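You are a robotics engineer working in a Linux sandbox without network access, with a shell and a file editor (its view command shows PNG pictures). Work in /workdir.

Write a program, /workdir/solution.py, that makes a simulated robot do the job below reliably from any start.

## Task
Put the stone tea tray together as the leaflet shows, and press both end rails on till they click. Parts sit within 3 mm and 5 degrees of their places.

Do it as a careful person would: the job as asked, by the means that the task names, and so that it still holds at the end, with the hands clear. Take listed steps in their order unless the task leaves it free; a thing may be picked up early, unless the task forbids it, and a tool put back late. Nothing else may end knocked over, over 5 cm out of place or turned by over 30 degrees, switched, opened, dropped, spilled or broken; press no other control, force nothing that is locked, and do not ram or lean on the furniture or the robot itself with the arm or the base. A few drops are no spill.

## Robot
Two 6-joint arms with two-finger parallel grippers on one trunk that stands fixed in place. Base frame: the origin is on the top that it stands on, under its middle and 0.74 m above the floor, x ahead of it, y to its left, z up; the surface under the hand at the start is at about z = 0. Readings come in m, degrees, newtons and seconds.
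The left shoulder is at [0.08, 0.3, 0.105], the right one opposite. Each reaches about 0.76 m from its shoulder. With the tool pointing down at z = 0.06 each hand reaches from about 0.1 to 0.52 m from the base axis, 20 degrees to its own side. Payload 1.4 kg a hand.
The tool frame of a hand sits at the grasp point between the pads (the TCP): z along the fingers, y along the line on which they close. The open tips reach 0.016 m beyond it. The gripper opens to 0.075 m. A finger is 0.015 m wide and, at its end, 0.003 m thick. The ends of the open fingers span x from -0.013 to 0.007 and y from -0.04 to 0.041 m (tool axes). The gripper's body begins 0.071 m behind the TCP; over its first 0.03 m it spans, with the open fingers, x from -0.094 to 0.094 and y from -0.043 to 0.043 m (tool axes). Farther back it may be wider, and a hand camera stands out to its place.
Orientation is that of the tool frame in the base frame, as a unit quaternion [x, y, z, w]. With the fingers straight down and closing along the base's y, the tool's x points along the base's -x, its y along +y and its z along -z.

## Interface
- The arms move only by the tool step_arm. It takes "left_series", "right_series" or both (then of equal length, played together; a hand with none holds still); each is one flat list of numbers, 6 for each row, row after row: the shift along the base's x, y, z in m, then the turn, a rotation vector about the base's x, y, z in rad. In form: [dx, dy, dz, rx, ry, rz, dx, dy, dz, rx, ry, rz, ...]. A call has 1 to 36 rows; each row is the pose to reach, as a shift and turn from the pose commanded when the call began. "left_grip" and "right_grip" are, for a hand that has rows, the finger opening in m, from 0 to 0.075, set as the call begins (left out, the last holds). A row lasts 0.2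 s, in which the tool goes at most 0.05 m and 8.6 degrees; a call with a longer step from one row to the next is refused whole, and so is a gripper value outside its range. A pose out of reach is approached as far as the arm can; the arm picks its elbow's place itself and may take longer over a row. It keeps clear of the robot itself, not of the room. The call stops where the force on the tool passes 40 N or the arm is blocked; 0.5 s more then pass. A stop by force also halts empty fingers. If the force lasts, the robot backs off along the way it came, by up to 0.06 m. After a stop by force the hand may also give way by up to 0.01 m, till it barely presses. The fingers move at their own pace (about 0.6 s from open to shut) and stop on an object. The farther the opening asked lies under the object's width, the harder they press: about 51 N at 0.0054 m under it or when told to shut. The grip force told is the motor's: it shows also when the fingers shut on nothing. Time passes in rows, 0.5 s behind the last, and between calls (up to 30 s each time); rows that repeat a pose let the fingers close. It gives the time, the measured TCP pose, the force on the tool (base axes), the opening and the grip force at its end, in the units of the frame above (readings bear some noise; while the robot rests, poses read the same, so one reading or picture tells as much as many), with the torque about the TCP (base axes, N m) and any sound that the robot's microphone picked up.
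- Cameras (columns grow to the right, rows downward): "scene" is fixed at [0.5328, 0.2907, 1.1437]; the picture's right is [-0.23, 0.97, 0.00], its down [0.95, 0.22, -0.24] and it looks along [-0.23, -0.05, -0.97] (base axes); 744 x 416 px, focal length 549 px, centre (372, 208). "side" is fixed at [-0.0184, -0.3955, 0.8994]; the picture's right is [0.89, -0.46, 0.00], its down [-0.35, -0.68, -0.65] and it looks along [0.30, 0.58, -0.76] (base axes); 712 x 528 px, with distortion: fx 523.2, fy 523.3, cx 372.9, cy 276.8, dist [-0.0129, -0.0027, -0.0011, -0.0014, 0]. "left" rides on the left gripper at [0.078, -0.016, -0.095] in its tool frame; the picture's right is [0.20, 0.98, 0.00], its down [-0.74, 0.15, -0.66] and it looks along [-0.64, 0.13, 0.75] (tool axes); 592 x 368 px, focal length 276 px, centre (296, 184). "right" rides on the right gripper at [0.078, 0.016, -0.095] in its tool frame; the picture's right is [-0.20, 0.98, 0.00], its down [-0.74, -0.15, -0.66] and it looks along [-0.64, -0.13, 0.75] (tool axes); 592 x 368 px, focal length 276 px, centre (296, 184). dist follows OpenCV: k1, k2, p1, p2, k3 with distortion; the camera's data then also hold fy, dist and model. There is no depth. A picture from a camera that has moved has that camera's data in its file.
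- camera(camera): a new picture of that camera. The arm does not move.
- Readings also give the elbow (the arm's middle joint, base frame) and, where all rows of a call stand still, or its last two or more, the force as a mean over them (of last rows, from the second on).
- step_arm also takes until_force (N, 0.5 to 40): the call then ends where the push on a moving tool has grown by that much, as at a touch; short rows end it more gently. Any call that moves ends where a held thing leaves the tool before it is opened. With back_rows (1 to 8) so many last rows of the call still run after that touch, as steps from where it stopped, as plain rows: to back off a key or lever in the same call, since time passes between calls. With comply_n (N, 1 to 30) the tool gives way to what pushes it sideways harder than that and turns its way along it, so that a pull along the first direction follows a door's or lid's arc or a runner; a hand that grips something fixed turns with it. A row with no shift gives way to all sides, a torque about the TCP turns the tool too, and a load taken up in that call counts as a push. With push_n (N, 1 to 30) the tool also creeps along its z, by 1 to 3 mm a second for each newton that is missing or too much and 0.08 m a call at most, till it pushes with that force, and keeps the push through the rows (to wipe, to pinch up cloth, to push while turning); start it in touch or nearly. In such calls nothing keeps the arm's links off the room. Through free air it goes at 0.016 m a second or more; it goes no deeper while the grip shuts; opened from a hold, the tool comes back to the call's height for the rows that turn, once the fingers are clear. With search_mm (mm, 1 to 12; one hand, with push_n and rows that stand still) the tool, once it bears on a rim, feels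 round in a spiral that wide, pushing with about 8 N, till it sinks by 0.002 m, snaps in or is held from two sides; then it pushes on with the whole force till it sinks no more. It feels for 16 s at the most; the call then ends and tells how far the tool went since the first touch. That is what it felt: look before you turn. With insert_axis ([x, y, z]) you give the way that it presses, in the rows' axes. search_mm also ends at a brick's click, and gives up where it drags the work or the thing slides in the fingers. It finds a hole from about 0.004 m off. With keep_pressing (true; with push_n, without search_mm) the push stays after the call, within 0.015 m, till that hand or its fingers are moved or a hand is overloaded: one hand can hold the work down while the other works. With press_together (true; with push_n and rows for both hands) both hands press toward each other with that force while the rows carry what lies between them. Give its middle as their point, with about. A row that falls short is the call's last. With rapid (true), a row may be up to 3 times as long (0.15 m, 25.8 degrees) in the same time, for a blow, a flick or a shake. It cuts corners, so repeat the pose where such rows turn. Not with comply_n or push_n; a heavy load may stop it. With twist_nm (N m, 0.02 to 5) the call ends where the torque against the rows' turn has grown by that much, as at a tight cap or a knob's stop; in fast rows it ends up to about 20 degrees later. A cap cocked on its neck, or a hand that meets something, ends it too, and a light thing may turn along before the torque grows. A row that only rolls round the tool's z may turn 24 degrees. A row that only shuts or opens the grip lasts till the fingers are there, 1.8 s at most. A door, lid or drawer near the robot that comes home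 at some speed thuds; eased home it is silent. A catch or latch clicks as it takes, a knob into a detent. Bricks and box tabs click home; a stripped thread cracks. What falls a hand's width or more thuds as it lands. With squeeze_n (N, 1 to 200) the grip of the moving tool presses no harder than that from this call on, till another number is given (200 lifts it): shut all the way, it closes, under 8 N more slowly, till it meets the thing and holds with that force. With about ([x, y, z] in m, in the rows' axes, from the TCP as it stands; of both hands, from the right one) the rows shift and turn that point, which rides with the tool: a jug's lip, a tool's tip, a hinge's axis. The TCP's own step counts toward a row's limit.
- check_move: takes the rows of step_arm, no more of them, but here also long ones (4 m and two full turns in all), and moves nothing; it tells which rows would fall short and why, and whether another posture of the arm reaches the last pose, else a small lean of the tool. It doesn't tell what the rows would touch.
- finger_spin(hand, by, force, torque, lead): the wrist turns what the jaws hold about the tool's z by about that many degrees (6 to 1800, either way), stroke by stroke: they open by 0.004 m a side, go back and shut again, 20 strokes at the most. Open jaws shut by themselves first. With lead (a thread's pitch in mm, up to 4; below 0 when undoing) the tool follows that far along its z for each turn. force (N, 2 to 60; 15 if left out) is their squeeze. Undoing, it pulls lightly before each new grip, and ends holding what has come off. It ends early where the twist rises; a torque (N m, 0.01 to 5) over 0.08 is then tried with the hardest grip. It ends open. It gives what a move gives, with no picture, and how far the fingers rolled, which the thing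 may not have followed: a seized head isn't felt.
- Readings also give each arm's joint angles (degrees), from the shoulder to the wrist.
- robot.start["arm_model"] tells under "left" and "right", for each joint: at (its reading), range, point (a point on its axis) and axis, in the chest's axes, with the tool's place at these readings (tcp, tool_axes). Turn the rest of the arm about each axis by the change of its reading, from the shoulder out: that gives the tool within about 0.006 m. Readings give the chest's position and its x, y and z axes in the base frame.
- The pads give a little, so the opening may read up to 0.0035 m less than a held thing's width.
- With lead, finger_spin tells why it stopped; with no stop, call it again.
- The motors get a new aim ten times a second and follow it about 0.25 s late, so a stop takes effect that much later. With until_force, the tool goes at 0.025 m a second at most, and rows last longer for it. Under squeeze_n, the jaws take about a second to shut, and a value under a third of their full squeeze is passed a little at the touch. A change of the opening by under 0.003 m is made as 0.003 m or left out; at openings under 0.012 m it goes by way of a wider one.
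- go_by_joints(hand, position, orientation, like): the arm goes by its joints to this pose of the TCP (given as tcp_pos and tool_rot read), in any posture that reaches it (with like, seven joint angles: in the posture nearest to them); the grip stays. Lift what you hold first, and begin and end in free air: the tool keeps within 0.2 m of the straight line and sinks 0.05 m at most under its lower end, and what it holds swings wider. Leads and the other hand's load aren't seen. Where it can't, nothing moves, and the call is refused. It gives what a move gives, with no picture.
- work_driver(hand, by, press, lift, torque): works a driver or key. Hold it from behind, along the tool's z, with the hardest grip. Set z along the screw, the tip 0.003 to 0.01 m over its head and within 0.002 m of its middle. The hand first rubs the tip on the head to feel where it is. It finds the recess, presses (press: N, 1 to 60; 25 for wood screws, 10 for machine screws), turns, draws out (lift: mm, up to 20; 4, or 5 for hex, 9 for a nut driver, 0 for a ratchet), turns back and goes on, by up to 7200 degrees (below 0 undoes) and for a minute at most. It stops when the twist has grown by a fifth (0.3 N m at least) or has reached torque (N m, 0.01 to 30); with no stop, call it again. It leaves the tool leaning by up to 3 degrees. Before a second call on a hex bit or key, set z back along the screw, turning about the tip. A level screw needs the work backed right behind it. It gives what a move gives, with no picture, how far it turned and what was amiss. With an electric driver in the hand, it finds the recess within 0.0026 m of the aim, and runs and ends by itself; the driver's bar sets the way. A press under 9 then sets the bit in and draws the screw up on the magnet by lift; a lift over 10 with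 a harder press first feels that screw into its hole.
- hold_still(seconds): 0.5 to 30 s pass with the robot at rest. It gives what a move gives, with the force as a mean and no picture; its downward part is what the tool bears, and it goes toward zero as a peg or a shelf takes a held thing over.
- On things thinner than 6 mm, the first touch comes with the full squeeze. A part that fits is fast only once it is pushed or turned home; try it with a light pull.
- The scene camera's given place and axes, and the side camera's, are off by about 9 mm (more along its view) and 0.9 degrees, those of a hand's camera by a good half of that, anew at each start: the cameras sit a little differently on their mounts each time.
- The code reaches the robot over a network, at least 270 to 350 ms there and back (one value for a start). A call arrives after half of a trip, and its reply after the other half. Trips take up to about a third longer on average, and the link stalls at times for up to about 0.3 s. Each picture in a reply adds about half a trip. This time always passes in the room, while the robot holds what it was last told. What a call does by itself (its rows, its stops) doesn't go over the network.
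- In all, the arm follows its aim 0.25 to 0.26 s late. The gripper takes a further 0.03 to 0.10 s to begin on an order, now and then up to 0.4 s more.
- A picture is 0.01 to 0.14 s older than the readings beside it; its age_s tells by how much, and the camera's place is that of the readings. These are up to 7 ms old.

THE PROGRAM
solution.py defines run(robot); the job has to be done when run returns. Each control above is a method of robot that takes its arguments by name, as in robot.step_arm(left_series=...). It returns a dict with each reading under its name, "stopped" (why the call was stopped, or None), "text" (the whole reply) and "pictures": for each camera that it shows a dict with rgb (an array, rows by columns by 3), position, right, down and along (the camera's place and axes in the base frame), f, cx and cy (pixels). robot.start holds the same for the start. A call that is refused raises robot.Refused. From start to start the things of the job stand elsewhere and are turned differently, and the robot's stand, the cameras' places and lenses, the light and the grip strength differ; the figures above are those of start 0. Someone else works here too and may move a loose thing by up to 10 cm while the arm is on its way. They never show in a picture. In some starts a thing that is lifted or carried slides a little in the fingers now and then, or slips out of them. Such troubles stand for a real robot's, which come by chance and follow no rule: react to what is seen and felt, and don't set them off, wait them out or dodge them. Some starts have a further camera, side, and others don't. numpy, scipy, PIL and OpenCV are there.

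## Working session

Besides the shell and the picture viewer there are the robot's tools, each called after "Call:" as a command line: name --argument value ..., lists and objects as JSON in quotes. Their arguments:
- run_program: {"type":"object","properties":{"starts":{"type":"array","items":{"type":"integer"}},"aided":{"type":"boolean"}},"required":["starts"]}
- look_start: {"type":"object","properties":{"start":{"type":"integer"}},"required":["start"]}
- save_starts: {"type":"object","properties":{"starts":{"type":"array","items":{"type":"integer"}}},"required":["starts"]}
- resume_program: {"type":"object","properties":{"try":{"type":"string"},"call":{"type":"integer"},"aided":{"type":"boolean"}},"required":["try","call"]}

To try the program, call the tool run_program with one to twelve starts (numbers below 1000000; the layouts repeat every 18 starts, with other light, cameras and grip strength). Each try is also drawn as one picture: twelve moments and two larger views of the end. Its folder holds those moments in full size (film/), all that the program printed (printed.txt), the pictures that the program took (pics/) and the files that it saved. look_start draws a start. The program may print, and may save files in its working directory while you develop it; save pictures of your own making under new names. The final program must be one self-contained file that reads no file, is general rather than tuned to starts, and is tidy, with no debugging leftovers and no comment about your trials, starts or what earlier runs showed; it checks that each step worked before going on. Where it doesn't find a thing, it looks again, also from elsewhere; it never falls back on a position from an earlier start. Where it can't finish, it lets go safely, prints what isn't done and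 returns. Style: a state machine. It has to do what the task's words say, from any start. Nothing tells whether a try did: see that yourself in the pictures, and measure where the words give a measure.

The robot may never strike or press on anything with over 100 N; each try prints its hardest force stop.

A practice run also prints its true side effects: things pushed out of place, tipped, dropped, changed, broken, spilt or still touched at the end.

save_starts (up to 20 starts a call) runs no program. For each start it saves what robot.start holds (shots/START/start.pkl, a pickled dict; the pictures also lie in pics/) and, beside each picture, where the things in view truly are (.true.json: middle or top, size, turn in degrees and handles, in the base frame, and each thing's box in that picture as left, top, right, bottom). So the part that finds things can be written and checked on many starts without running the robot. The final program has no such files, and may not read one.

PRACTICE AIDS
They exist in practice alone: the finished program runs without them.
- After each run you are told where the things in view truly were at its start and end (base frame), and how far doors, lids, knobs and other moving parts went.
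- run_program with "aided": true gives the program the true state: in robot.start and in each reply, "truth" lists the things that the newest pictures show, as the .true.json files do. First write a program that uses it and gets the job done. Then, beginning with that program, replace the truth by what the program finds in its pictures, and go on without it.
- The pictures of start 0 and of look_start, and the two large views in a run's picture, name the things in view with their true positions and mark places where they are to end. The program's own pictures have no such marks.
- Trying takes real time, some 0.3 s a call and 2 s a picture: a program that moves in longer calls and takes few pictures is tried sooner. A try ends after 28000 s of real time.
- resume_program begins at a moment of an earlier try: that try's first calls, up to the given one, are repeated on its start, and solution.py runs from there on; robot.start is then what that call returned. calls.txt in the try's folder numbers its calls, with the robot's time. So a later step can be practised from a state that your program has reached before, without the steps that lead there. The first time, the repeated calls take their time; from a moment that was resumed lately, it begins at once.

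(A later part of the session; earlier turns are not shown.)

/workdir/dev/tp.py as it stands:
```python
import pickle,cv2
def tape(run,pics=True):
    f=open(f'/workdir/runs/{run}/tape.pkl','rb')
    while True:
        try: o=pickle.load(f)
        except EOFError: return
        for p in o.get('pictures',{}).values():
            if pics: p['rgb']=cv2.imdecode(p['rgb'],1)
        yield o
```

Call:
run_program --starts '[212,213,214,215,216,217,218,219,221,223,224,292]'

```text
start 212: the program ran to its end; ended at 1255 s after 516 calls; force stops 0; side effects: none; picture: runs/051_start212/film.png
truly, at the start (base frame, m): stone tea tray middle [0.363, 0.148, 0.027], turned 177.0 degrees; drip pan middle [0.369, 0.374, 0.01], turned 2.0 degrees; notched bearer middle [0.369, 0.507, 0.01], turned 85.0 degrees; notched bearer middle [0.308, 0.614, 0.01], turned -45.0 degrees; pale slat middle [0.357, -0.11, 0.007], turned 1.0 degrees; dark slat middle [0.394, -0.195, 0.007], turned 5.0 degrees; pale slat middle [0.377, -0.021, 0.007], turned -3.0 degrees; pale slat middle [0.399, -0.384, 0.007], turned 173.0 degrees; pale slat middle [0.336, -0.148, 0.007], turned 0.0 degrees; dark slat middle [0.406, -0.24, 0.007], turned 0.0 degrees; pale slat middle [0.359, -0.285, 0.007], turned -3.0 degrees; end rail middle [0.163, 0.284, 0.015], turned -13.0 degrees; end rail middle [0.131, -0.033, 0.015], turned 15.0 degrees; rail block middle [0.163, 0.284, 0.007], turned -103.0 degrees; tea tray leaflet middle [0.643, 0.105, 0.133], turned -94.0 degrees; rail block middle [0.131, -0.033, 0.007], turned -75.0 degrees
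truly, at the end (base frame, m): stone tea tray middle [0.363, 0.148, 0.027], turned 177.0 degrees; drip pan middle [0.362, 0.147, 0.018], turned -2.0 degrees; notched bearer middle [0.433, 0.145, 0.04], turned -2.0 degrees; notched bearer middle [0.293, 0.15, 0.04], turned 178.0 degrees; pale slat middle [0.361, 0.123, 0.048], turned 178.0 degrees; dark slat middle [0.36, 0.098, 0.048], turned 178.0 degrees; pale slat middle [0.359, 0.073, 0.048], turned -2.0 degrees; pale slat middle [0.366, 0.223, 0.048], turned -2.0 degrees; pale slat middle [0.362, 0.148, 0.048], turned 178.0 degrees; dark slat middle [0.364, 0.197, 0.048], turned 178.0 degrees; pale slat middle [0.363, 0.173, 0.048], turned 178.0 degrees; end rail middle [0.482, 0.142, 0.055], turned -2.0 degrees; end rail middle [0.243, 0.153, 0.055], turned -3.0 degrees
Setback: the end rail stays 11 mm above its seat.
The tea tray is put together.

start 213: the program ran to its end; ended at 1332 s after 540 calls; force stops 0; side effects: none; picture: runs/051_start213/film.png
truly, at the start (base frame, m): stone tea tray middle [0.366, 0.164, 0.027], turned -92.0 degrees; drip pan middle [0.426, 0.473, 0.01], turned 177.0 degrees; notched bearer middle [0.238, 0.542, 0.01], turned 10.0 degrees; notched bearer middle [0.366, 0.677, 0.01], turned -43.0 degrees; pale slat middle [0.475, -0.055, 0.007], turned -4.0 degrees; dark slat middle [0.366, -0.146, 0.007], turned -2.0 degrees; pale slat middle [0.383, -0.009, 0.007], turned 2.0 degrees; pale slat middle [0.348, -0.322, 0.007], turned -45.0 degrees; pale slat middle [0.39, -0.099, 0.007], turned 3.0 degrees; dark slat middle [0.432, -0.189, 0.007], turned 1.0 degrees; pale slat middle [0.147, -0.192, 0.007], turned -90.0 degrees; end rail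 middle [0.202, 0.29, 0.015], turned 0.0 degrees; end rail middle [0.152, 0.054, 0.015], turned -32.0 degrees; rail block middle [0.202, 0.29, 0.007], turned -90.0 degrees; tea tray leaflet middle [0.664, 0.213, 0.133], turned -90.0 degrees; rail block middle [0.152, 0.054, 0.007], turned -122.0 degrees
truly, at the end (base frame, m): stone tea tray middle [0.366, 0.164, 0.027], turned -92.0 degrees; drip pan middle [0.365, 0.164, 0.018], turned 88.0 degrees; notched bearer middle [0.368, 0.234, 0.04], turned -92.0 degrees; notched bearer middle [0.363, 0.093, 0.04], turned -92.0 degrees; pale slat middle [0.341, 0.165, 0.048], turned 88.0 degrees; dark slat middle [0.415, 0.161, 0.048], turned 88.0 degrees; pale slat middle [0.44, 0.161, 0.048], turned -92.0 degrees; pale slat middle [0.291, 0.166, 0.048], turned 88.0 degrees; pale slat middle [0.366, 0.164, 0.048], turned -92.0 degrees; dark slat middle [0.315, 0.166, 0.048], turned 88.0 degrees; pale slat middle [0.391, 0.162, 0.048], turned 88.0 degrees; end rail middle [0.37, 0.284, 0.055], turned 88.0 degrees; end rail middle [0.362, 0.044, 0.055], turned 88.0 degrees
Setback: the hand stays 8 mm from its place at the pale slat.
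The tea tray is put together.

start 214: the program ran to its end; ended at 1227 s after 575 calls; force stops 0; side effects: none; picture: runs/051_start214/film.png
truly, at the start (base frame, m): stone tea tray middle [0.398, 0.242, 0.027], turned -92.0 degrees; drip pan middle [0.38, 0.49, 0.01], turned 0.0 degrees; notched bearer middle [0.356, 0.613, 0.01], turned -92.0 degrees; notched bearer middle [0.497, 0.696, 0.01], turned 100.0 degrees; pale slat middle [0.389, -0.002, 0.007], turned -2.0 degrees; dark slat middle [0.389, -0.094, 0.007], turned 2.0 degrees; pale slat middle [0.382, 0.062, 0.007], turned 1.0 degrees; pale slat middle [0.409, -0.233, 0.007], turned 3.0 degrees; pale slat middle [0.304, -0.051, 0.007], turned 1.0 degrees; dark slat middle [0.297, -0.319, 0.007], turned -8.0 degrees; pale slat middle [0.468, -0.184, 0.007], turned -7.0 degrees; end rail middle [0.186, 0.317, 0.015], turned 12.0 degrees; end rail middle [0.127, 0.089, 0.012], turned -166.0 degrees; rail block middle [0.186, 0.317, 0.007], turned -78.0 degrees; tea tray leaflet middle [0.657, 0.211, 0.133], turned -91.0 degrees; rail block middle [0.215, 0.095, 0.007], turned -90.0 degrees
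truly, at the end (base frame, m): stone tea tray middle [0.398, 0.242, 0.027], turned -92.0 degrees; drip pan middle [0.398, 0.242, 0.018], turned -92.0 degrees; notched bearer middle [0.4, 0.312, 0.04], turned -92.0 degrees; notched bearer middle [0.396, 0.172, 0.04], turned 88.0 degrees; pale slat middle [0.398, 0.241, 0.048], turned -92.0 degrees; dark slat middle [0.448, 0.241, 0.048], turned -91.0 degrees; pale slat middle [0.473, 0.239, 0.048], turned -92.0 degrees; pale slat middle [0.323, 0.245, 0.048], turned 88.0 degrees; pale slat middle [0.423, 0.241, 0.048], turned -92.0 degrees; dark slat middle [0.348, 0.244, 0.048], turned -92.0 degrees; pale slat middle [0.373, 0.243, 0.048], turned -91.0 degrees; end rail middle [0.402, 0.362, 0.055], turned -92.0 degrees; end rail middle [0.394, 0.122, 0.055], turned -92.0 degrees
The tea tray is put together.

start 215: the program ran to its end; ended at 1364 s after 541 calls; force stops 0; side effects: none; picture: runs/051_start215/film.png
truly, at the start (base frame, m): stone tea tray middle [0.365, 0.226, 0.027], turned 68.0 degrees; drip pan middle [0.37, 0.494, 0.01], turned 0.0 degrees; notched bearer middle [0.323, 0.61, 0.01], turned -96.0 degrees; notched bearer middle [0.38, 0.728, 0.01], turned -146.0 degrees; pale slat middle [0.263, -0.021, 0.007], turned -5.0 degrees; dark slat middle [0.319, -0.095, 0.007], turned -5.0 degrees; pale slat middle [0.328, 0.023, 0.007], turned 0.0 degrees; pale slat middle [0.244, -0.246, 0.007], turned -6.0 degrees; pale slat middle [0.244, -0.324, 0.007], turned -14.0 degrees; dark slat middle [0.332, -0.143, 0.007], turned 2.0 degrees; pale slat middle [0.417, -0.203, 0.007], turned 0.0 degrees; end rail middle [0.164, 0.368, 0.015], turned -10.0 degrees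; end rail middle [0.158, 0.127, 0.015], turned -4.0 degrees; tea tray leaflet middle [0.633, 0.251, 0.133], turned -88.0 degrees; rail block middle [0.164, 0.368, 0.007], turned -100.0 degrees; rail block middle [0.158, 0.127, 0.007], turned -94.0 degrees
truly, at the end (base frame, m): stone tea tray middle [0.365, 0.226, 0.027], turned 68.0 degrees; drip pan middle [0.365, 0.226, 0.018], turned 68.0 degrees; notched bearer middle [0.391, 0.291, 0.04], turned -112.0 degrees; notched bearer middle [0.339, 0.16, 0.04], turned -112.0 degrees; pale slat middle [0.435, 0.197, 0.048], turned 68.0 degrees; dark slat middle [0.412, 0.206, 0.048], turned 68.0 degrees; pale slat middle [0.389, 0.217, 0.048], turned 68.0 degrees; pale slat middle [0.365, 0.227, 0.048], turned -112.0 degrees; pale slat middle [0.296, 0.254, 0.048], turned -112.0 degrees; dark slat middle [0.319, 0.244, 0.048], turned -112.0 degrees; pale slat middle [0.342, 0.234, 0.048], turned -112.0 degrees; end rail middle [0.41, 0.337, 0.055], turned -112.0 degrees; end rail middle [0.32, 0.115, 0.055], turned 68.0 degrees
Setback: the left arm was stopped: stopped in row 9 (left hand): the held thing left the tool; the commanded pose is now the measured one.
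Setback: the end rail stays 12 mm above its seat.
The tea tray is put together.

start 216: the program ran to its end; ended at 1258 s after 486 calls; force stops 0; side effects: none; picture: runs/051_start216/film.png
truly, at the start (base frame, m): stone tea tray middle [0.372, 0.24, 0.027], turned -85.0 degrees; drip pan middle [0.33, 0.49, 0.01], turned 0.0 degrees; notched bearer middle [0.257, 0.62, 0.01], turned -90.0 degrees; notched bearer middle [0.407, 0.662, 0.01], turned -95.0 degrees; pale slat middle [0.371, -0.013, 0.007], turned -3.0 degrees; dark slat middle [0.249, -0.105, 0.007], turned 0.0 degrees; pale slat middle [0.342, 0.047, 0.007], turned -6.0 degrees; pale slat middle [0.44, -0.252, 0.007], turned 16.0 degrees; pale slat middle [0.311, -0.068, 0.007], turned 1.0 degrees; dark slat middle [0.339, -0.146, 0.007], turned 2.0 degrees; pale slat middle [0.336, -0.18, 0.007], turned 0.0 degrees; end rail middle [0.155, 0.388, 0.015], turned -6.0 degrees; end rail middle [0.141, 0.084, 0.015], turned 14.0 degrees; tea tray leaflet middle [0.615, 0.241, 0.133], turned -94.0 degrees; rail block middle [0.155, 0.388, 0.007], turned -96.0 degrees; yellow tea caddy middle [0.32, -0.62, 0.017], turned -90.0 degrees
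truly, at the end (base frame, m): stone tea tray middle [0.372, 0.24, 0.027], turned -85.0 degrees; drip pan middle [0.371, 0.241, 0.018], turned -85.0 degrees; notched bearer middle [0.378, 0.171, 0.04], turned -85.0 degrees; notched bearer middle [0.365, 0.31, 0.04], turned -85.0 degrees; pale slat middle [0.347, 0.238, 0.048], turned -85.0 degrees; dark slat middle [0.322, 0.235, 0.048], turned -85.0 degrees; pale slat middle [0.297, 0.234, 0.048], turned -85.0 degrees; pale slat middle [0.446, 0.248, 0.048], turned 95.0 degrees; pale slat middle [0.372, 0.239, 0.048], turned -85.0 degrees; dark slat middle [0.421, 0.244, 0.048], turned 95.0 degrees; pale slat middle [0.396, 0.242, 0.048], turned 95.0 degrees; end rail middle [0.383, 0.121, 0.055], turned -85.0 degrees; end rail middle [0.361, 0.36, 0.055], turned 95.0 degrees; rail block middle [0.155, 0.388, 0.007], turned -96.0 degrees
Setback: the drip pan is not under the hand.
Setback: the left arm was stopped: stopped in row 5 (left hand): the held thing left the tool; the commanded pose is now the measured one.
The tea tray is put together.

start 217: the program ran to its end; ended at 1386 s after 522 calls; force stops 0; side effects: none; picture: runs/051_start217/film.png
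truly, at the start (base frame, m): stone tea tray middle [0.433, 0.239, 0.027], turned -92.0 degrees; drip pan middle [0.372, 0.479, 0.01], turned -1.0 degrees; notched bearer middle [0.347, 0.608, 0.01], turned -84.0 degrees; notched bearer middle [0.295, 0.726, 0.01], turned 136.0 degrees; pale slat middle [0.3, -0.004, 0.007], turned 5.0 degrees; dark slat middle [0.409, -0.107, 0.007], turned 171.0 degrees; pale slat middle [0.37, 0.046, 0.007], turned 0.0 degrees; pale slat middle [0.353, -0.216, 0.007], turned 2.0 degrees; pale slat middle [0.386, -0.048, 0.007], turned 0.0 degrees; dark slat middle [0.288, -0.305, 0.007], turned 160.0 degrees; pale slat middle [0.403, -0.157, 0.007], turned 0.0 degrees; end rail middle [0.126, 0.444, 0.012], turned -175.0 degrees; end rail middle [0.239, 0.168, 0.015], turned -29.0 degrees; rail block middle [0.215, 0.345, 0.007], turned -90.0 degrees; rail block middle [0.239, 0.168, 0.007], turned -119.0 degrees; tea tray leaflet middle [0.675, 0.178, 0.133], turned -94.0 degrees
truly, at the end (base frame, m): stone tea tray middle [0.433, 0.239, 0.027], turned -92.0 degrees; drip pan middle [0.434, 0.241, 0.018], turned -91.0 degrees; notched bearer middle [0.435, 0.309, 0.04], turned -92.0 degrees; notched bearer middle [0.431, 0.168, 0.04], turned 88.0 degrees; pale slat middle [0.508, 0.237, 0.048], turned 88.0 degrees; dark slat middle [0.483, 0.237, 0.048], turned -92.0 degrees; pale slat middle [0.458, 0.237, 0.048], turned -92.0 degrees; pale slat middle [0.358, 0.241, 0.048], turned 88.0 degrees; pale slat middle [0.433, 0.24, 0.048], turned -92.0 degrees; dark slat middle [0.384, 0.241, 0.048], turned -92.0 degrees; pale slat middle [0.408, 0.24, 0.048], turned 88.0 degrees; end rail middle [0.437, 0.359, 0.055],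 turned 88.0 degrees; end rail middle [0.43, 0.119, 0.055], turned 88.0 degrees
Setback: the pale slat stays 8 mm above its seat.
Setback: the dark slat is not under the hand.
Setback: the end rail stays 13 mm above its seat.
Setback: the end rail stays 10 mm above its seat.
The tea tray is put together.

start 218: the program ran to its end; ended at 1292 s after 478 calls; force stops 0; side effects: none; picture: runs/051_start218/film.png
truly, at the start (base frame, m): stone tea tray middle [0.389, 0.217, 0.027], turned -97.0 degrees; drip pan middle [0.336, 0.488, 0.01], turned 4.0 degrees; notched bearer middle [0.332, 0.621, 0.01], turned -95.0 degrees; notched bearer middle [0.44, 0.713, 0.01], turned -53.0 degrees; pale slat middle [0.315, -0.002, 0.007], turned -3.0 degrees; dark slat middle [0.346, -0.086, 0.007], turned -1.0 degrees; pale slat middle [0.311, 0.041, 0.007], turned -3.0 degrees; pale slat middle [0.265, -0.204, 0.007], turned -2.0 degrees; pale slat middle [0.336, -0.048, 0.007], turned 0.0 degrees; dark slat middle [0.303, -0.287, 0.007], turned 174.0 degrees; pale slat middle [0.4, -0.149, 0.007], turned -10.0 degrees; end rail middle [0.14, 0.384, 0.015], turned -2.0 degrees; end rail middle [0.15, 0.044, 0.015], turned -5.0 degrees; tea tray leaflet middle [0.643, 0.259, 0.133], turned -92.0 degrees; rail block middle [0.14, 0.384, 0.007], turned -92.0 degrees; yellow tea caddy middle [0.32, -0.62, 0.017], turned -90.0 degrees
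truly, at the end (base frame, m): stone tea tray middle [0.389, 0.217, 0.027], turned -97.0 degrees; drip pan middle [0.388, 0.219, 0.018], turned -97.0 degrees; notched bearer middle [0.397, 0.287, 0.04], turned -97.0 degrees; notched bearer middle [0.38, 0.147, 0.04], turned -97.0 degrees; pale slat middle [0.413, 0.214, 0.048], turned -97.0 degrees; dark slat middle [0.438, 0.21, 0.048], turned -97.0 degrees; pale slat middle [0.463, 0.208, 0.048], turned -97.0 degrees; pale slat middle [0.314, 0.227, 0.048], turned 83.0 degrees; pale slat middle [0.389, 0.216, 0.048], turned -97.0 degrees; dark slat middle [0.339, 0.224, 0.048], turned -97.0 degrees; pale slat middle [0.364, 0.221, 0.048], turned 83.0 degrees; end rail middle [0.404, 0.336, 0.055], turned -98.0 degrees; end rail middle [0.373, 0.098, 0.055], turned 83.0 degrees; rail block middle [0.14, 0.384, 0.007], turned -92.0 degrees
Setback: the pale slat is not under the hand.
Setback: the left arm was stopped: stopped in row 7 (left hand): the held thing left the tool; the commanded pose is now the measured one.
The tea tray is put together.

start 219: the program ran to its end; ended at 1371 s after 712 calls; force stops 0; side effects: none; picture: runs/051_start219/film.png
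truly, at the start (base frame, m): stone tea tray middle [0.432, 0.174, 0.027], turned -94.0 degrees; drip pan middle [0.388, 0.435, 0.01], turned 2.0 degrees; notched bearer middle [0.209, 0.561, 0.01], turned -98.0 degrees; notched bearer middle [0.432, 0.625, 0.01], turned -112.0 degrees; pale slat middle [0.363, -0.054, 0.007], turned -3.0 degrees; dark slat middle [0.433, -0.142, 0.007], turned -1.0 degrees; pale slat middle [0.383, -0.016, 0.007], turned 0.0 degrees; pale slat middle [0.262, -0.337, 0.007], turned 173.0 degrees; pale slat middle [0.364, -0.1, 0.007], turned 3.0 degrees; dark slat middle [0.346, -0.18, 0.007], turned 0.0 degrees; pale slat middle [0.453, -0.226, 0.007], turned -8.0 degrees; end rail middle [0.217, 0.326, 0.015], turned -8.0 degrees; end rail middle [0.147, 0.074, 0.012], turned 9.0 degrees; rail block middle [0.217, 0.326, 0.007], turned -98.0 degrees; tea tray leaflet middle [0.672, 0.267, 0.133], turned -90.0 degrees; rail block middle [0.215, 0.045, 0.007], turned -90.0 degrees
truly, at the end (base frame, m): stone tea tray middle [0.432, 0.174, 0.027], turned -94.0 degrees; drip pan middle [0.432, 0.176, 0.018], turned -94.0 degrees; notched bearer middle [0.436, 0.244, 0.04], turned -94.0 degrees; notched bearer middle [0.428, 0.104, 0.04], turned -93.0 degrees; pale slat middle [0.457, 0.174, 0.048], turned -94.0 degrees; dark slat middle [0.382, 0.178, 0.048], turned 87.0 degrees; pale slat middle [0.507, 0.171, 0.048], turned -93.0 degrees; pale slat middle [0.357, 0.18, 0.048], turned -93.0 degrees; pale slat middle [0.432, 0.175, 0.048], turned -93.0 degrees; dark slat middle [0.482, 0.171, 0.048], turned 86.0 degrees; pale slat middle [0.407, 0.176, 0.048], turned 87.0 degrees; end rail middle [0.44, 0.294, 0.055], turned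 -94.0 degrees; end rail middle [0.425, 0.054, 0.055], turned 86.0 degrees
Setback: the pale slat lies 9 mm off its seat.
The tea tray is put together.

start 221: the program ran to its end; ended at 1274 s after 540 calls; force stops 0; side effects: none; picture: runs/051_start221/film.png
truly, at the start (base frame, m): stone tea tray middle [0.387, 0.176, 0.027], turned -90.0 degrees; drip pan middle [0.398, 0.428, 0.01], turned 0.0 degrees; notched bearer middle [0.469, 0.573, 0.01], turned -99.0 degrees; notched bearer middle [0.244, 0.636, 0.01], turned 148.0 degrees; pale slat middle [0.39, -0.051, 0.007], turned 5.0 degrees; dark slat middle [0.452, -0.356, 0.007], turned 156.0 degrees; pale slat middle [0.365, 0.012, 0.007], turned -2.0 degrees; pale slat middle [0.364, -0.274, 0.007], turned -1.0 degrees; pale slat middle [0.356, -0.13, 0.007], turned 6.0 degrees; dark slat middle [0.37, -0.177, 0.007], turned 0.0 degrees; pale slat middle [0.495, -0.218, 0.007], turned -174.0 degrees; end rail middle [0.206, 0.297, 0.015], turned 24.0 degrees; end rail middle [0.154, 0.055, 0.015], turned 0.0 degrees; rail block middle [0.206, 0.297, 0.007], turned -66.0 degrees; tea tray leaflet middle [0.64, 0.297, 0.133], turned -88.0 degrees; rail block middle [0.154, 0.055, 0.007], turned -90.0 degrees
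truly, at the end (base frame, m): stone tea tray middle [0.387, 0.176, 0.027], turned -90.0 degrees; drip pan middle [0.387, 0.176, 0.018], turned -90.0 degrees; notched bearer middle [0.387, 0.246, 0.04], turned -90.0 degrees; notched bearer middle [0.386, 0.106, 0.04], turned 90.0 degrees; pale slat middle [0.362, 0.177, 0.048], turned -90.0 degrees; dark slat middle [0.436, 0.176, 0.048], turned -90.0 degrees; pale slat middle [0.312, 0.175, 0.048], turned -91.0 degrees; pale slat middle [0.411, 0.175, 0.048], turned 89.0 degrees; pale slat middle [0.386, 0.175, 0.048], turned 90.0 degrees; dark slat middle [0.336, 0.177, 0.048], turned 90.0 degrees; pale slat middle [0.461, 0.176, 0.048], turned -90.0 degrees; end rail middle [0.386, 0.056, 0.055], turned -90.0 degrees; end rail middle [0.388, 0.296, 0.055], turned 89.0 degrees
Setback: the dark slat is not under the hand.
The tea tray is put together.

start 223: the program ran to its end; ended at 1186 s after 444 calls; force stops 0; side effects: none; picture: runs/051_start223/film.png
truly, at the start (base frame, m): stone tea tray middle [0.367, 0.24, 0.027], turned -97.0 degrees; drip pan middle [0.319, 0.491, 0.01], turned 1.0 degrees; notched bearer middle [0.37, 0.616, 0.01], turned 92.0 degrees; notched bearer middle [0.41, 0.73, 0.01], turned 34.0 degrees; pale slat middle [0.332, -0.002, 0.007], turned 5.0 degrees; dark slat middle [0.459, -0.121, 0.007], turned -178.0 degrees; pale slat middle [0.272, 0.053, 0.007], turned 7.0 degrees; pale slat middle [0.38, -0.214, 0.007], turned 3.0 degrees; pale slat middle [0.345, -0.063, 0.007], turned -3.0 degrees; dark slat middle [0.37, -0.286, 0.007], turned 175.0 degrees; pale slat middle [0.318, -0.169, 0.007], turned -2.0 degrees; end rail middle [0.141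, 0.375, 0.015], turned -3.0 degrees; end rail middle [0.117, 0.112, 0.015], turned 0.0 degrees; rail block middle [0.141, 0.375, 0.007], turned -93.0 degrees; yellow tea caddy middle [0.32, -0.62, 0.017], turned -90.0 degrees; green tea caddy middle [0.22, -0.62, 0.017], turned -90.0 degrees
truly, at the end (base frame, m): stone tea tray middle [0.367, 0.24, 0.027], turned -97.0 degrees; drip pan middle [0.367, 0.241, 0.018], turned -97.0 degrees; notched bearer middle [0.375, 0.31, 0.04], turned 83.0 degrees; notched bearer middle [0.358, 0.171, 0.04], turned 83.0 degrees; pale slat middle [0.392, 0.236, 0.048], turned -97.0 degrees; dark slat middle [0.416, 0.235, 0.048], turned -97.0 degrees; pale slat middle [0.441, 0.231, 0.048], turned -97.0 degrees; pale slat middle [0.293, 0.25, 0.048], turned 83.0 degrees; pale slat middle [0.367, 0.241, 0.048], turned -97.0 degrees; dark slat middle [0.317, 0.246, 0.048], turned -97.0 degrees; pale slat middle [0.342, 0.244, 0.048], turned 83.0 degrees; end rail middle [0.381, 0.359, 0.055], turned -97.0 degrees; end rail middle [0.352, 0.121, 0.055], turned 83.0 degrees
The tea tray is put together.

start 224: the program ran to its end; ended at 1286 s after 526 calls; force stops 0; side effects: none; picture: runs/051_start224/film.png
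truly, at the start (base frame, m): stone tea tray middle [0.405, 0.174, 0.027], turned -83.0 degrees; drip pan middle [0.387, 0.442, 0.01], turned 176.0 degrees; notched bearer middle [0.331, 0.56, 0.01], turned -91.0 degrees; notched bearer middle [0.368, 0.673, 0.01], turned -64.0 degrees; pale slat middle [0.384, -0.046, 0.007], turned 3.0 degrees; dark slat middle [0.396, -0.32, 0.007], turned 175.0 degrees; pale slat middle [0.366, -0.011, 0.007], turned 0.0 degrees; pale slat middle [0.372, -0.271, 0.007], turned 0.0 degrees; pale slat middle [0.289, -0.114, 0.007], turned 6.0 degrees; dark slat middle [0.563, -0.083, 0.007], turned 1.0 degrees; pale slat middle [0.428, -0.232, 0.007], turned -2.0 degrees; end rail middle [0.162, 0.476, 0.012], turned -16.0 degrees; end rail middle [0.164, 0.096, 0.015], turned 12.0 degrees; rail block middle [0.215, 0.295, 0.007], turned -90.0 degrees; tea tray leaflet middle [0.69, 0.228, 0.133], turned -88.0 degrees; rail block middle [0.164, 0.096, 0.007], turned -78.0 degrees
truly, at the end (base frame, m): stone tea tray middle [0.405, 0.174, 0.027], turned -83.0 degrees; drip pan middle [0.405, 0.174, 0.018], turned 97.0 degrees; notched bearer middle [0.413, 0.104, 0.04], turned -83.0 degrees; notched bearer middle [0.396, 0.243, 0.04], turned -83.0 degrees; pale slat middle [0.38, 0.17, 0.048], turned -83.0 degrees; dark slat middle [0.454, 0.179, 0.048], turned -83.0 degrees; pale slat middle [0.33, 0.164, 0.048], turned -83.0 degrees; pale slat middle [0.479, 0.184, 0.048], turned 97.0 degrees; pale slat middle [0.405, 0.173, 0.048], turned -83.0 degrees; dark slat middle [0.355, 0.168, 0.048], turned 97.0 degrees; pale slat middle [0.43, 0.177, 0.048], turned 97.0 degrees; end rail middle [0.42, 0.054, 0.055], turned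 -83.0 degrees; end rail middle [0.39, 0.293, 0.055], turned 97.0 degrees
Setback: the pale slat stays 6 mm above its seat.
Setback: the pale slat stays 6 mm above its seat.
Setback: the pale slat stays 4 mm above its seat.
Setback: the pale slat doesn't go in with this grasp.
The tea tray is put together.

start 292: the program ran to its end; ended at 1418 s after 588 calls; force stops 0; side effects: none; picture: runs/051_start292/film.png
truly, at the start (base frame, m): stone tea tray middle [0.408, 0.098, 0.027], turned -8.0 degrees; drip pan middle [0.386, 0.345, 0.01], turned 4.0 degrees; notched bearer middle [0.392, 0.468, 0.01], turned -86.0 degrees; notched bearer middle [0.328, 0.538, 0.01], turned 109.0 degrees; pale slat middle [0.397, -0.147, 0.007], turned -4.0 degrees; dark slat middle [0.366, -0.244, 0.007], turned -5.0 degrees; pale slat middle [0.399, -0.061, 0.007], turned -4.0 degrees; pale slat middle [0.397, -0.448, 0.007], turned 152.0 degrees; pale slat middle [0.392, -0.195, 0.007], turned 1.0 degrees; dark slat middle [0.443, -0.296, 0.007], turned -1.0 degrees; pale slat middle [0.451, -0.354, 0.007], turned 2.0 degrees; end rail middle [0.22, 0.189, 0.015], turned 2.0 degrees; end rail middle [0.145, 0.123, 0.012], turned 172.0 degrees; rail block middle [0.22, 0.189, 0.007], turned -88.0 degrees; rail block middle [0.215, -0.055, 0.007], turned -90.0 degrees; tea tray leaflet middle [0.684, 0.065, 0.133], turned -91.0 degrees
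truly, at the end (base frame, m): stone tea tray middle [0.385, 0.112, 0.027], turned -9.0 degrees; drip pan middle [0.384, 0.113, 0.018], turned -9.0 degrees; notched bearer middle [0.316, 0.123, 0.04], turned 171.0 degrees; notched bearer middle [0.455, 0.101, 0.04], turned 171.0 degrees; pale slat middle [0.382, 0.087, 0.048], turned 171.0 degrees; dark slat middle [0.378, 0.062, 0.048], turned 171.0 degrees; pale slat middle [0.373, 0.038, 0.048], turned -9.0 degrees; pale slat middle [0.396, 0.186, 0.048], turned -9.0 degrees; pale slat middle [0.385, 0.112, 0.048], turned 171.0 degrees; dark slat middle [0.392, 0.161, 0.048], turned 171.0 degrees; pale slat middle [0.389, 0.136, 0.048], turned 171.0 degrees; end rail middle [0.504, 0.094, 0.055], turned -9.0 degrees; end rail middle [0.267, 0.13, 0.055], turned 171.0 degrees
Setback: the drip pan lies 3 mm off its seat.
The tea tray is put together.
```

```bash
cd /workdir; cat dev/res.py; ls runs/051_start292; python3 dev/res.py 051
```

```text
"""res.py RUNPREFIX: one line per try, from the last truth in its tape and its log"""
import sys,glob,re; sys.path.insert(0,'/workdir/dev')
import numpy as np
from tp import tape
for d in sorted(glob.glob(f'/workdir/runs/{sys.argv[1]}_*'),key=lambda d:int(d.split('start')[-1])):
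    log=open(d+'/log.txt').read().splitlines()
    sb=[l.split(' ',3)[0]+':'+l.split('SETBACK')[1].strip()[:58] for l in log if 'SETBACK' in l]
    print(d.split('/')[-1],log[-1][:30],'relays',sum('SET_ASIDE' in l for l in log),'TRACEBACK' if any('Traceback' in l for l in log) else '')
    for s in sb: print('      ',s)
calls.txt
film
film.png
pics
printed.txt
solution.pyTraceback (most recent call last):
  File "/workdir/dev/res.py", line 6, in <module>
    log=open(d+'/log.txt').read().splitlines()
        ~~~~^^^^^^^^^^^^^^
FileNotFoundError: [Errno 2] No such file or directory: '/workdir/runs/051_start212/log.txt'
```

View /workdir/runs/051_start292/film.png

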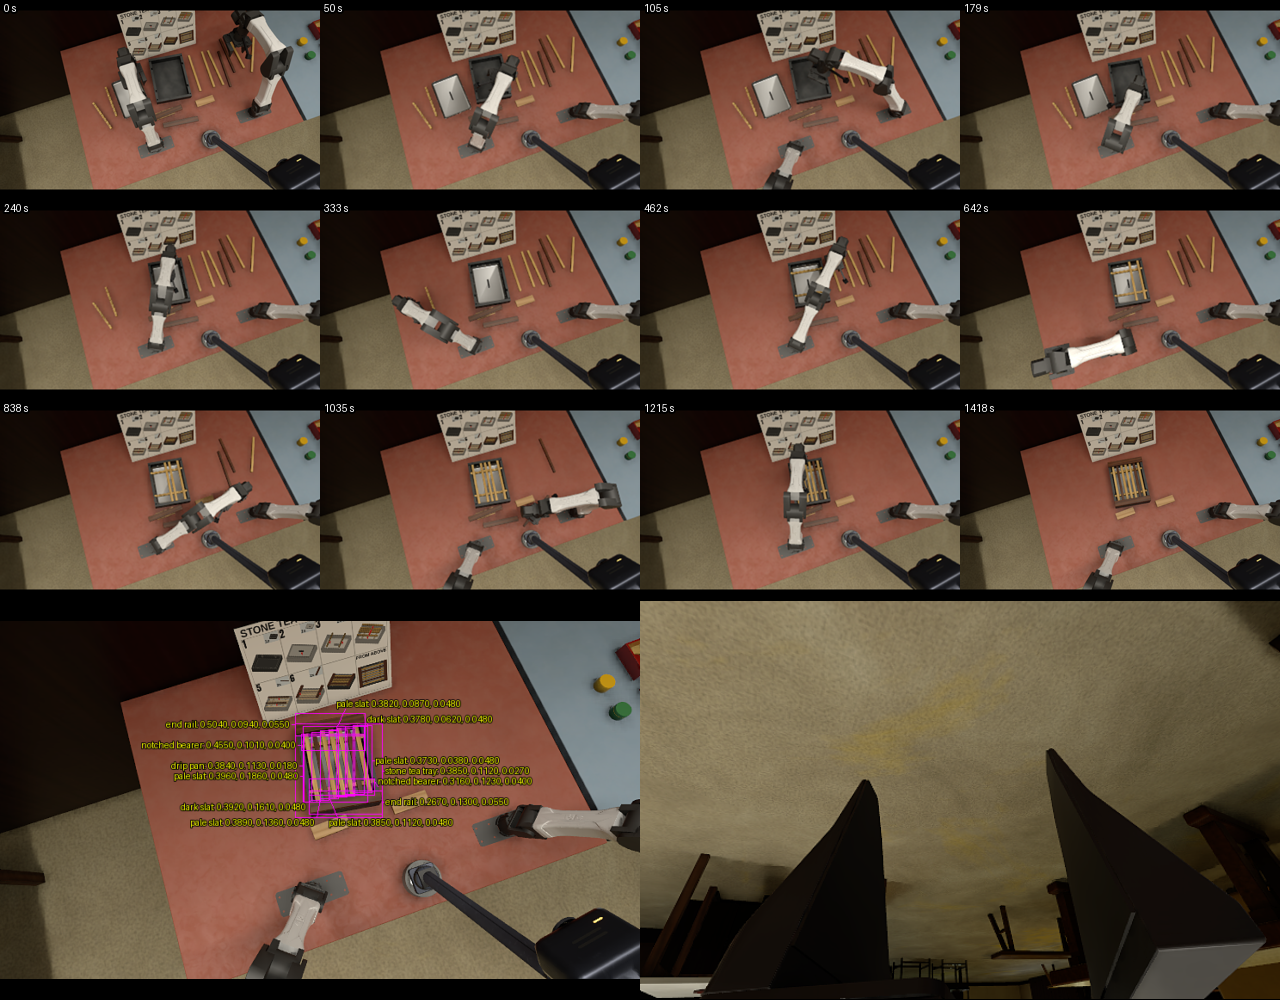

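```bash
cd /workdir; cat > /tmp/meas.py <<'E'
import numpy as np
D="""212|363 148 177|n 362 147 18 -2;b 433 145 40 -2;b 293 150 40 178;p 361 123 48 178;d 360 98 48 178;p 359 73 48 -2;p 366 223 48 -2;p 362 148 48 178;d 364 197 48 178;p 363 173 48 178;r 482 142 55 -2;r 243 153 55 -3
213|366 164 -92|n 365 164 18 88;b 368 234 40 -92;b 363 93 40 -92;p 341 165 48 88;d 415 161 48 88;p 440 161 48 -92;p 291 166 48 88;p 366 164 48 -92;d 315 166 48 88;p 391 162 48 88;r 370 284 55 88;r 362 44 55 88
214|398 242 -92|n 398 242 18 -92;b 400 312 40 -92;b 396 172 40 88;p 398 241 48 -92;d 448 241 48 -91;p 473 239 48 -92;p 323 245 48 88;p 423 241 48 -92;d 348 244 48 -92;p 373 243 48 -91;r 402 362 55 -92;r 394 122 55 -92
215|365 226 68|n 365 226 18 68;b 391 291 40 -112;b 339 160 40 -112;p 435 197 48 68;d 412 206 48 68;p 389 217 48 68;p 365 227 48 -112;p 296 254 48 -112;d 319 244 48 -112;p 342 234 48 -112;r 410 337 55 -112;r 320 115 55 68
216|372 240 -85|n 371 241 18 -85;b 378 171 40 -85;b 365 310 40 -85;p 347 238 48 -85;d 322 235 48 -85;p 297 234 48 -85;p 446 248 48 95;p 372 239 48 -85;d 421 244 48 95;p 396 242 48 95;r 383 121 55 -85;r 361 360 55 95
217|433 239 -92|n 434 241 18 -91;b 435 309 40 -92;b 431 168 40 88;p 508 237 48 88;d 483 237 48 -92;p 458 237 48 -92;p 358 241 48 88;p 433 240 48 -92;d 384 241 48 -92;p 408 240 48 88;r 437 359 55 88;r 430 119 55 88
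218|389 217 -97|n 388 219 18 -97;b 397 287 40 -97;b 380 147 40 -97;p 413 214 48 -97;d 438 210 48 -97;p 463 208 48 -97;p 314 227 48 83;p 389 216 48 -97;d 339 224 48 -97;p 364 221 48 83;r 404 336 55 -98;r 373 98 55 83
219|432 174 -94|n 432 176 18 -94;b 436 244 40 -94;b 428 104 40 -93;p 457 174 48 -94;d 382 178 48 87;p 507 171 48 -93;p 357 180 48 -93;p 432 175 48 -93;d 482 171 48 86;p 407 176 48 87;r 440 294 55 -94;r 425 54 55 86
221|387 176 -90|n 387 176 18 -90;b 387 246 40 -90;b 386 106 40 90;p 362 177 48 -90;d 436 176 48 -90;p 312 175 48 -91;p 411 175 48 89;p 386 175 48 90;d 336 177 48 90;p 461 176 48 -90;r 386 56 55 -90;r 388 296 55 89
223|367 240 -97|n 367 241 18 -97;b 375 310 40 83;b 358 171 40 83;p 392 236 48 -97;d 416 235 48 -97;p 441 231 48 -97;p 293 250 48 83;p 367 241 48 -97;d 317 246 48 -97;p 342 244 48 83;r 381 359 55 -97;r 352 121 55 83
224|405 174 -83|n 405 174 18 97;b 413 104 40 -83;b 396 243 40 -83;p 380 170 48 -83;d 454 179 48 -83;p 330 164 48 -83;p 479 184 48 97;p 405 173 48 -83;d 355 168 48 97;p 430 177 48 97;r 420 54 55 -83;r 390 293 55 97
292|385 112 -9|n 384 113 18 -9;b 316 123 40 171;b 455 101 40 171;p 382 87 48 171;d 378 62 48 171;p 373 38 48 -9;p 396 186 48 -9;p 385 112 48 171;d 392 161 48 171;p 389 136 48 171;r 504 94 55 -9;r 267 130 55 171"""
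S={'n':[(0,0,18)],'b':[(70,0,40),(-70,0,40)],'p':[(0,y,48) for y in(-75,-25,0,25,75)],'d':[(0,50,48),(0,-50,48)],'r':[(120,0,55),(-120,0,55)]}
for l in D.split('\n'):
    s,t,ps=l.split('|'); x,y,a=map(float,t.split()); c,n=np.cos(np.radians(a)),np.sin(np.radians(a)); left={k:list(v) for k,v in S.items()}; worst=(0,''); wa=0
    for p in ps.split(';'):
        k,*v=p.split(); X,Y,Z,A=map(float,v); loc=np.array([c*(X-x)+n*(Y-y),-n*(X-x)+c*(Y-y),Z])
        seat=min(left[k],key=lambda q:np.linalg.norm(loc-q)); left[k].remove(seat)
        worst=max(worst,(round(float(np.linalg.norm(loc-seat)),1),k)); wa=max(wa,abs((A-a+90)%180-90))
    print(s,'worst mm',worst,'deg',wa,'unfilled',sum(map(len,left.values())))
E
python3 /tmp/meas.py; md5sum solution.py runs/051_start292/solution.py; python3 - <<'E'
import cv2,glob,numpy as np
ims=[]
for s in (212,213,214,215,216,217,218,219,221,223,224,292):
    f=sorted(glob.glob(f'/workdir/runs/051_start{s}/film/*')); 
    if s==212: print(f)
    im=cv2.imread(f'/workdir/runs/051_start{s}/film.png')[410:590,960:1280]
    im=cv2.resize(im,None,fx=1.4,fy=1.4); cv2.putText(im,str(s),(5,245),0,.7,(255,255,255),2); ims.append(im)
cv2.imwrite('/workdir/viz/ends051.png',np.vstack([np.hstack(ims[i:i+3]) for i in range(0,12,3)]))
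E
```

```text
212 worst mm (1.9, 'd') deg 1.0 unfilled 0
213 worst mm (1.6, 'd') deg 0 unfilled 0
214 worst mm (1.0, 'p') deg 1.0 unfilled 0
215 worst mm (1.4, 'p') deg 0 unfilled 0
216 worst mm (1.6, 'p') deg 0 unfilled 0
217 worst mm (2.2, 'n') deg 1.0 unfilled 0
218 worst mm (2.2, 'n') deg 1.0 unfilled 0
219 worst mm (2.2, 'p') deg 1.0 unfilled 0
221 worst mm (1.4, 'p') deg 1.0 unfilled 0
223 worst mm (1.3, 'd') deg 0 unfilled 0
224 worst mm (1.3, 'd') deg 0 unfilled 0
292 worst mm (1.4, 'n') deg 0 unfilled 0
810f14ba0508e3301ee89a69be3948b5  solution.py
810f14ba0508e3301ee89a69be3948b5  runs/051_start292/solution.py
['/workdir/runs/051_start212/film/00_0s.png', '/workdir/runs/051_start212/film/01_51s.png', '/workdir/runs/051_start212/film/02_97s.png', '/workdir/runs/051_start212/film/03_147s.png', '/workdir/runs/051_start212/film/04_202s.png', '/workdir/runs/051_start212/film/05_301s.png', '/workdir/runs/051_start212/film/06_376s.png', '/workdir/runs/051_start212/film/07_533s.png', '/workdir/runs/051_start212/film/08_741s.png', '/workdir/runs/051_start212/film/09_917s.png', '/workdir/runs/051_start212/film/10_1080s.png', '/workdir/runs/051_start212/film/11_1255s.png']
```

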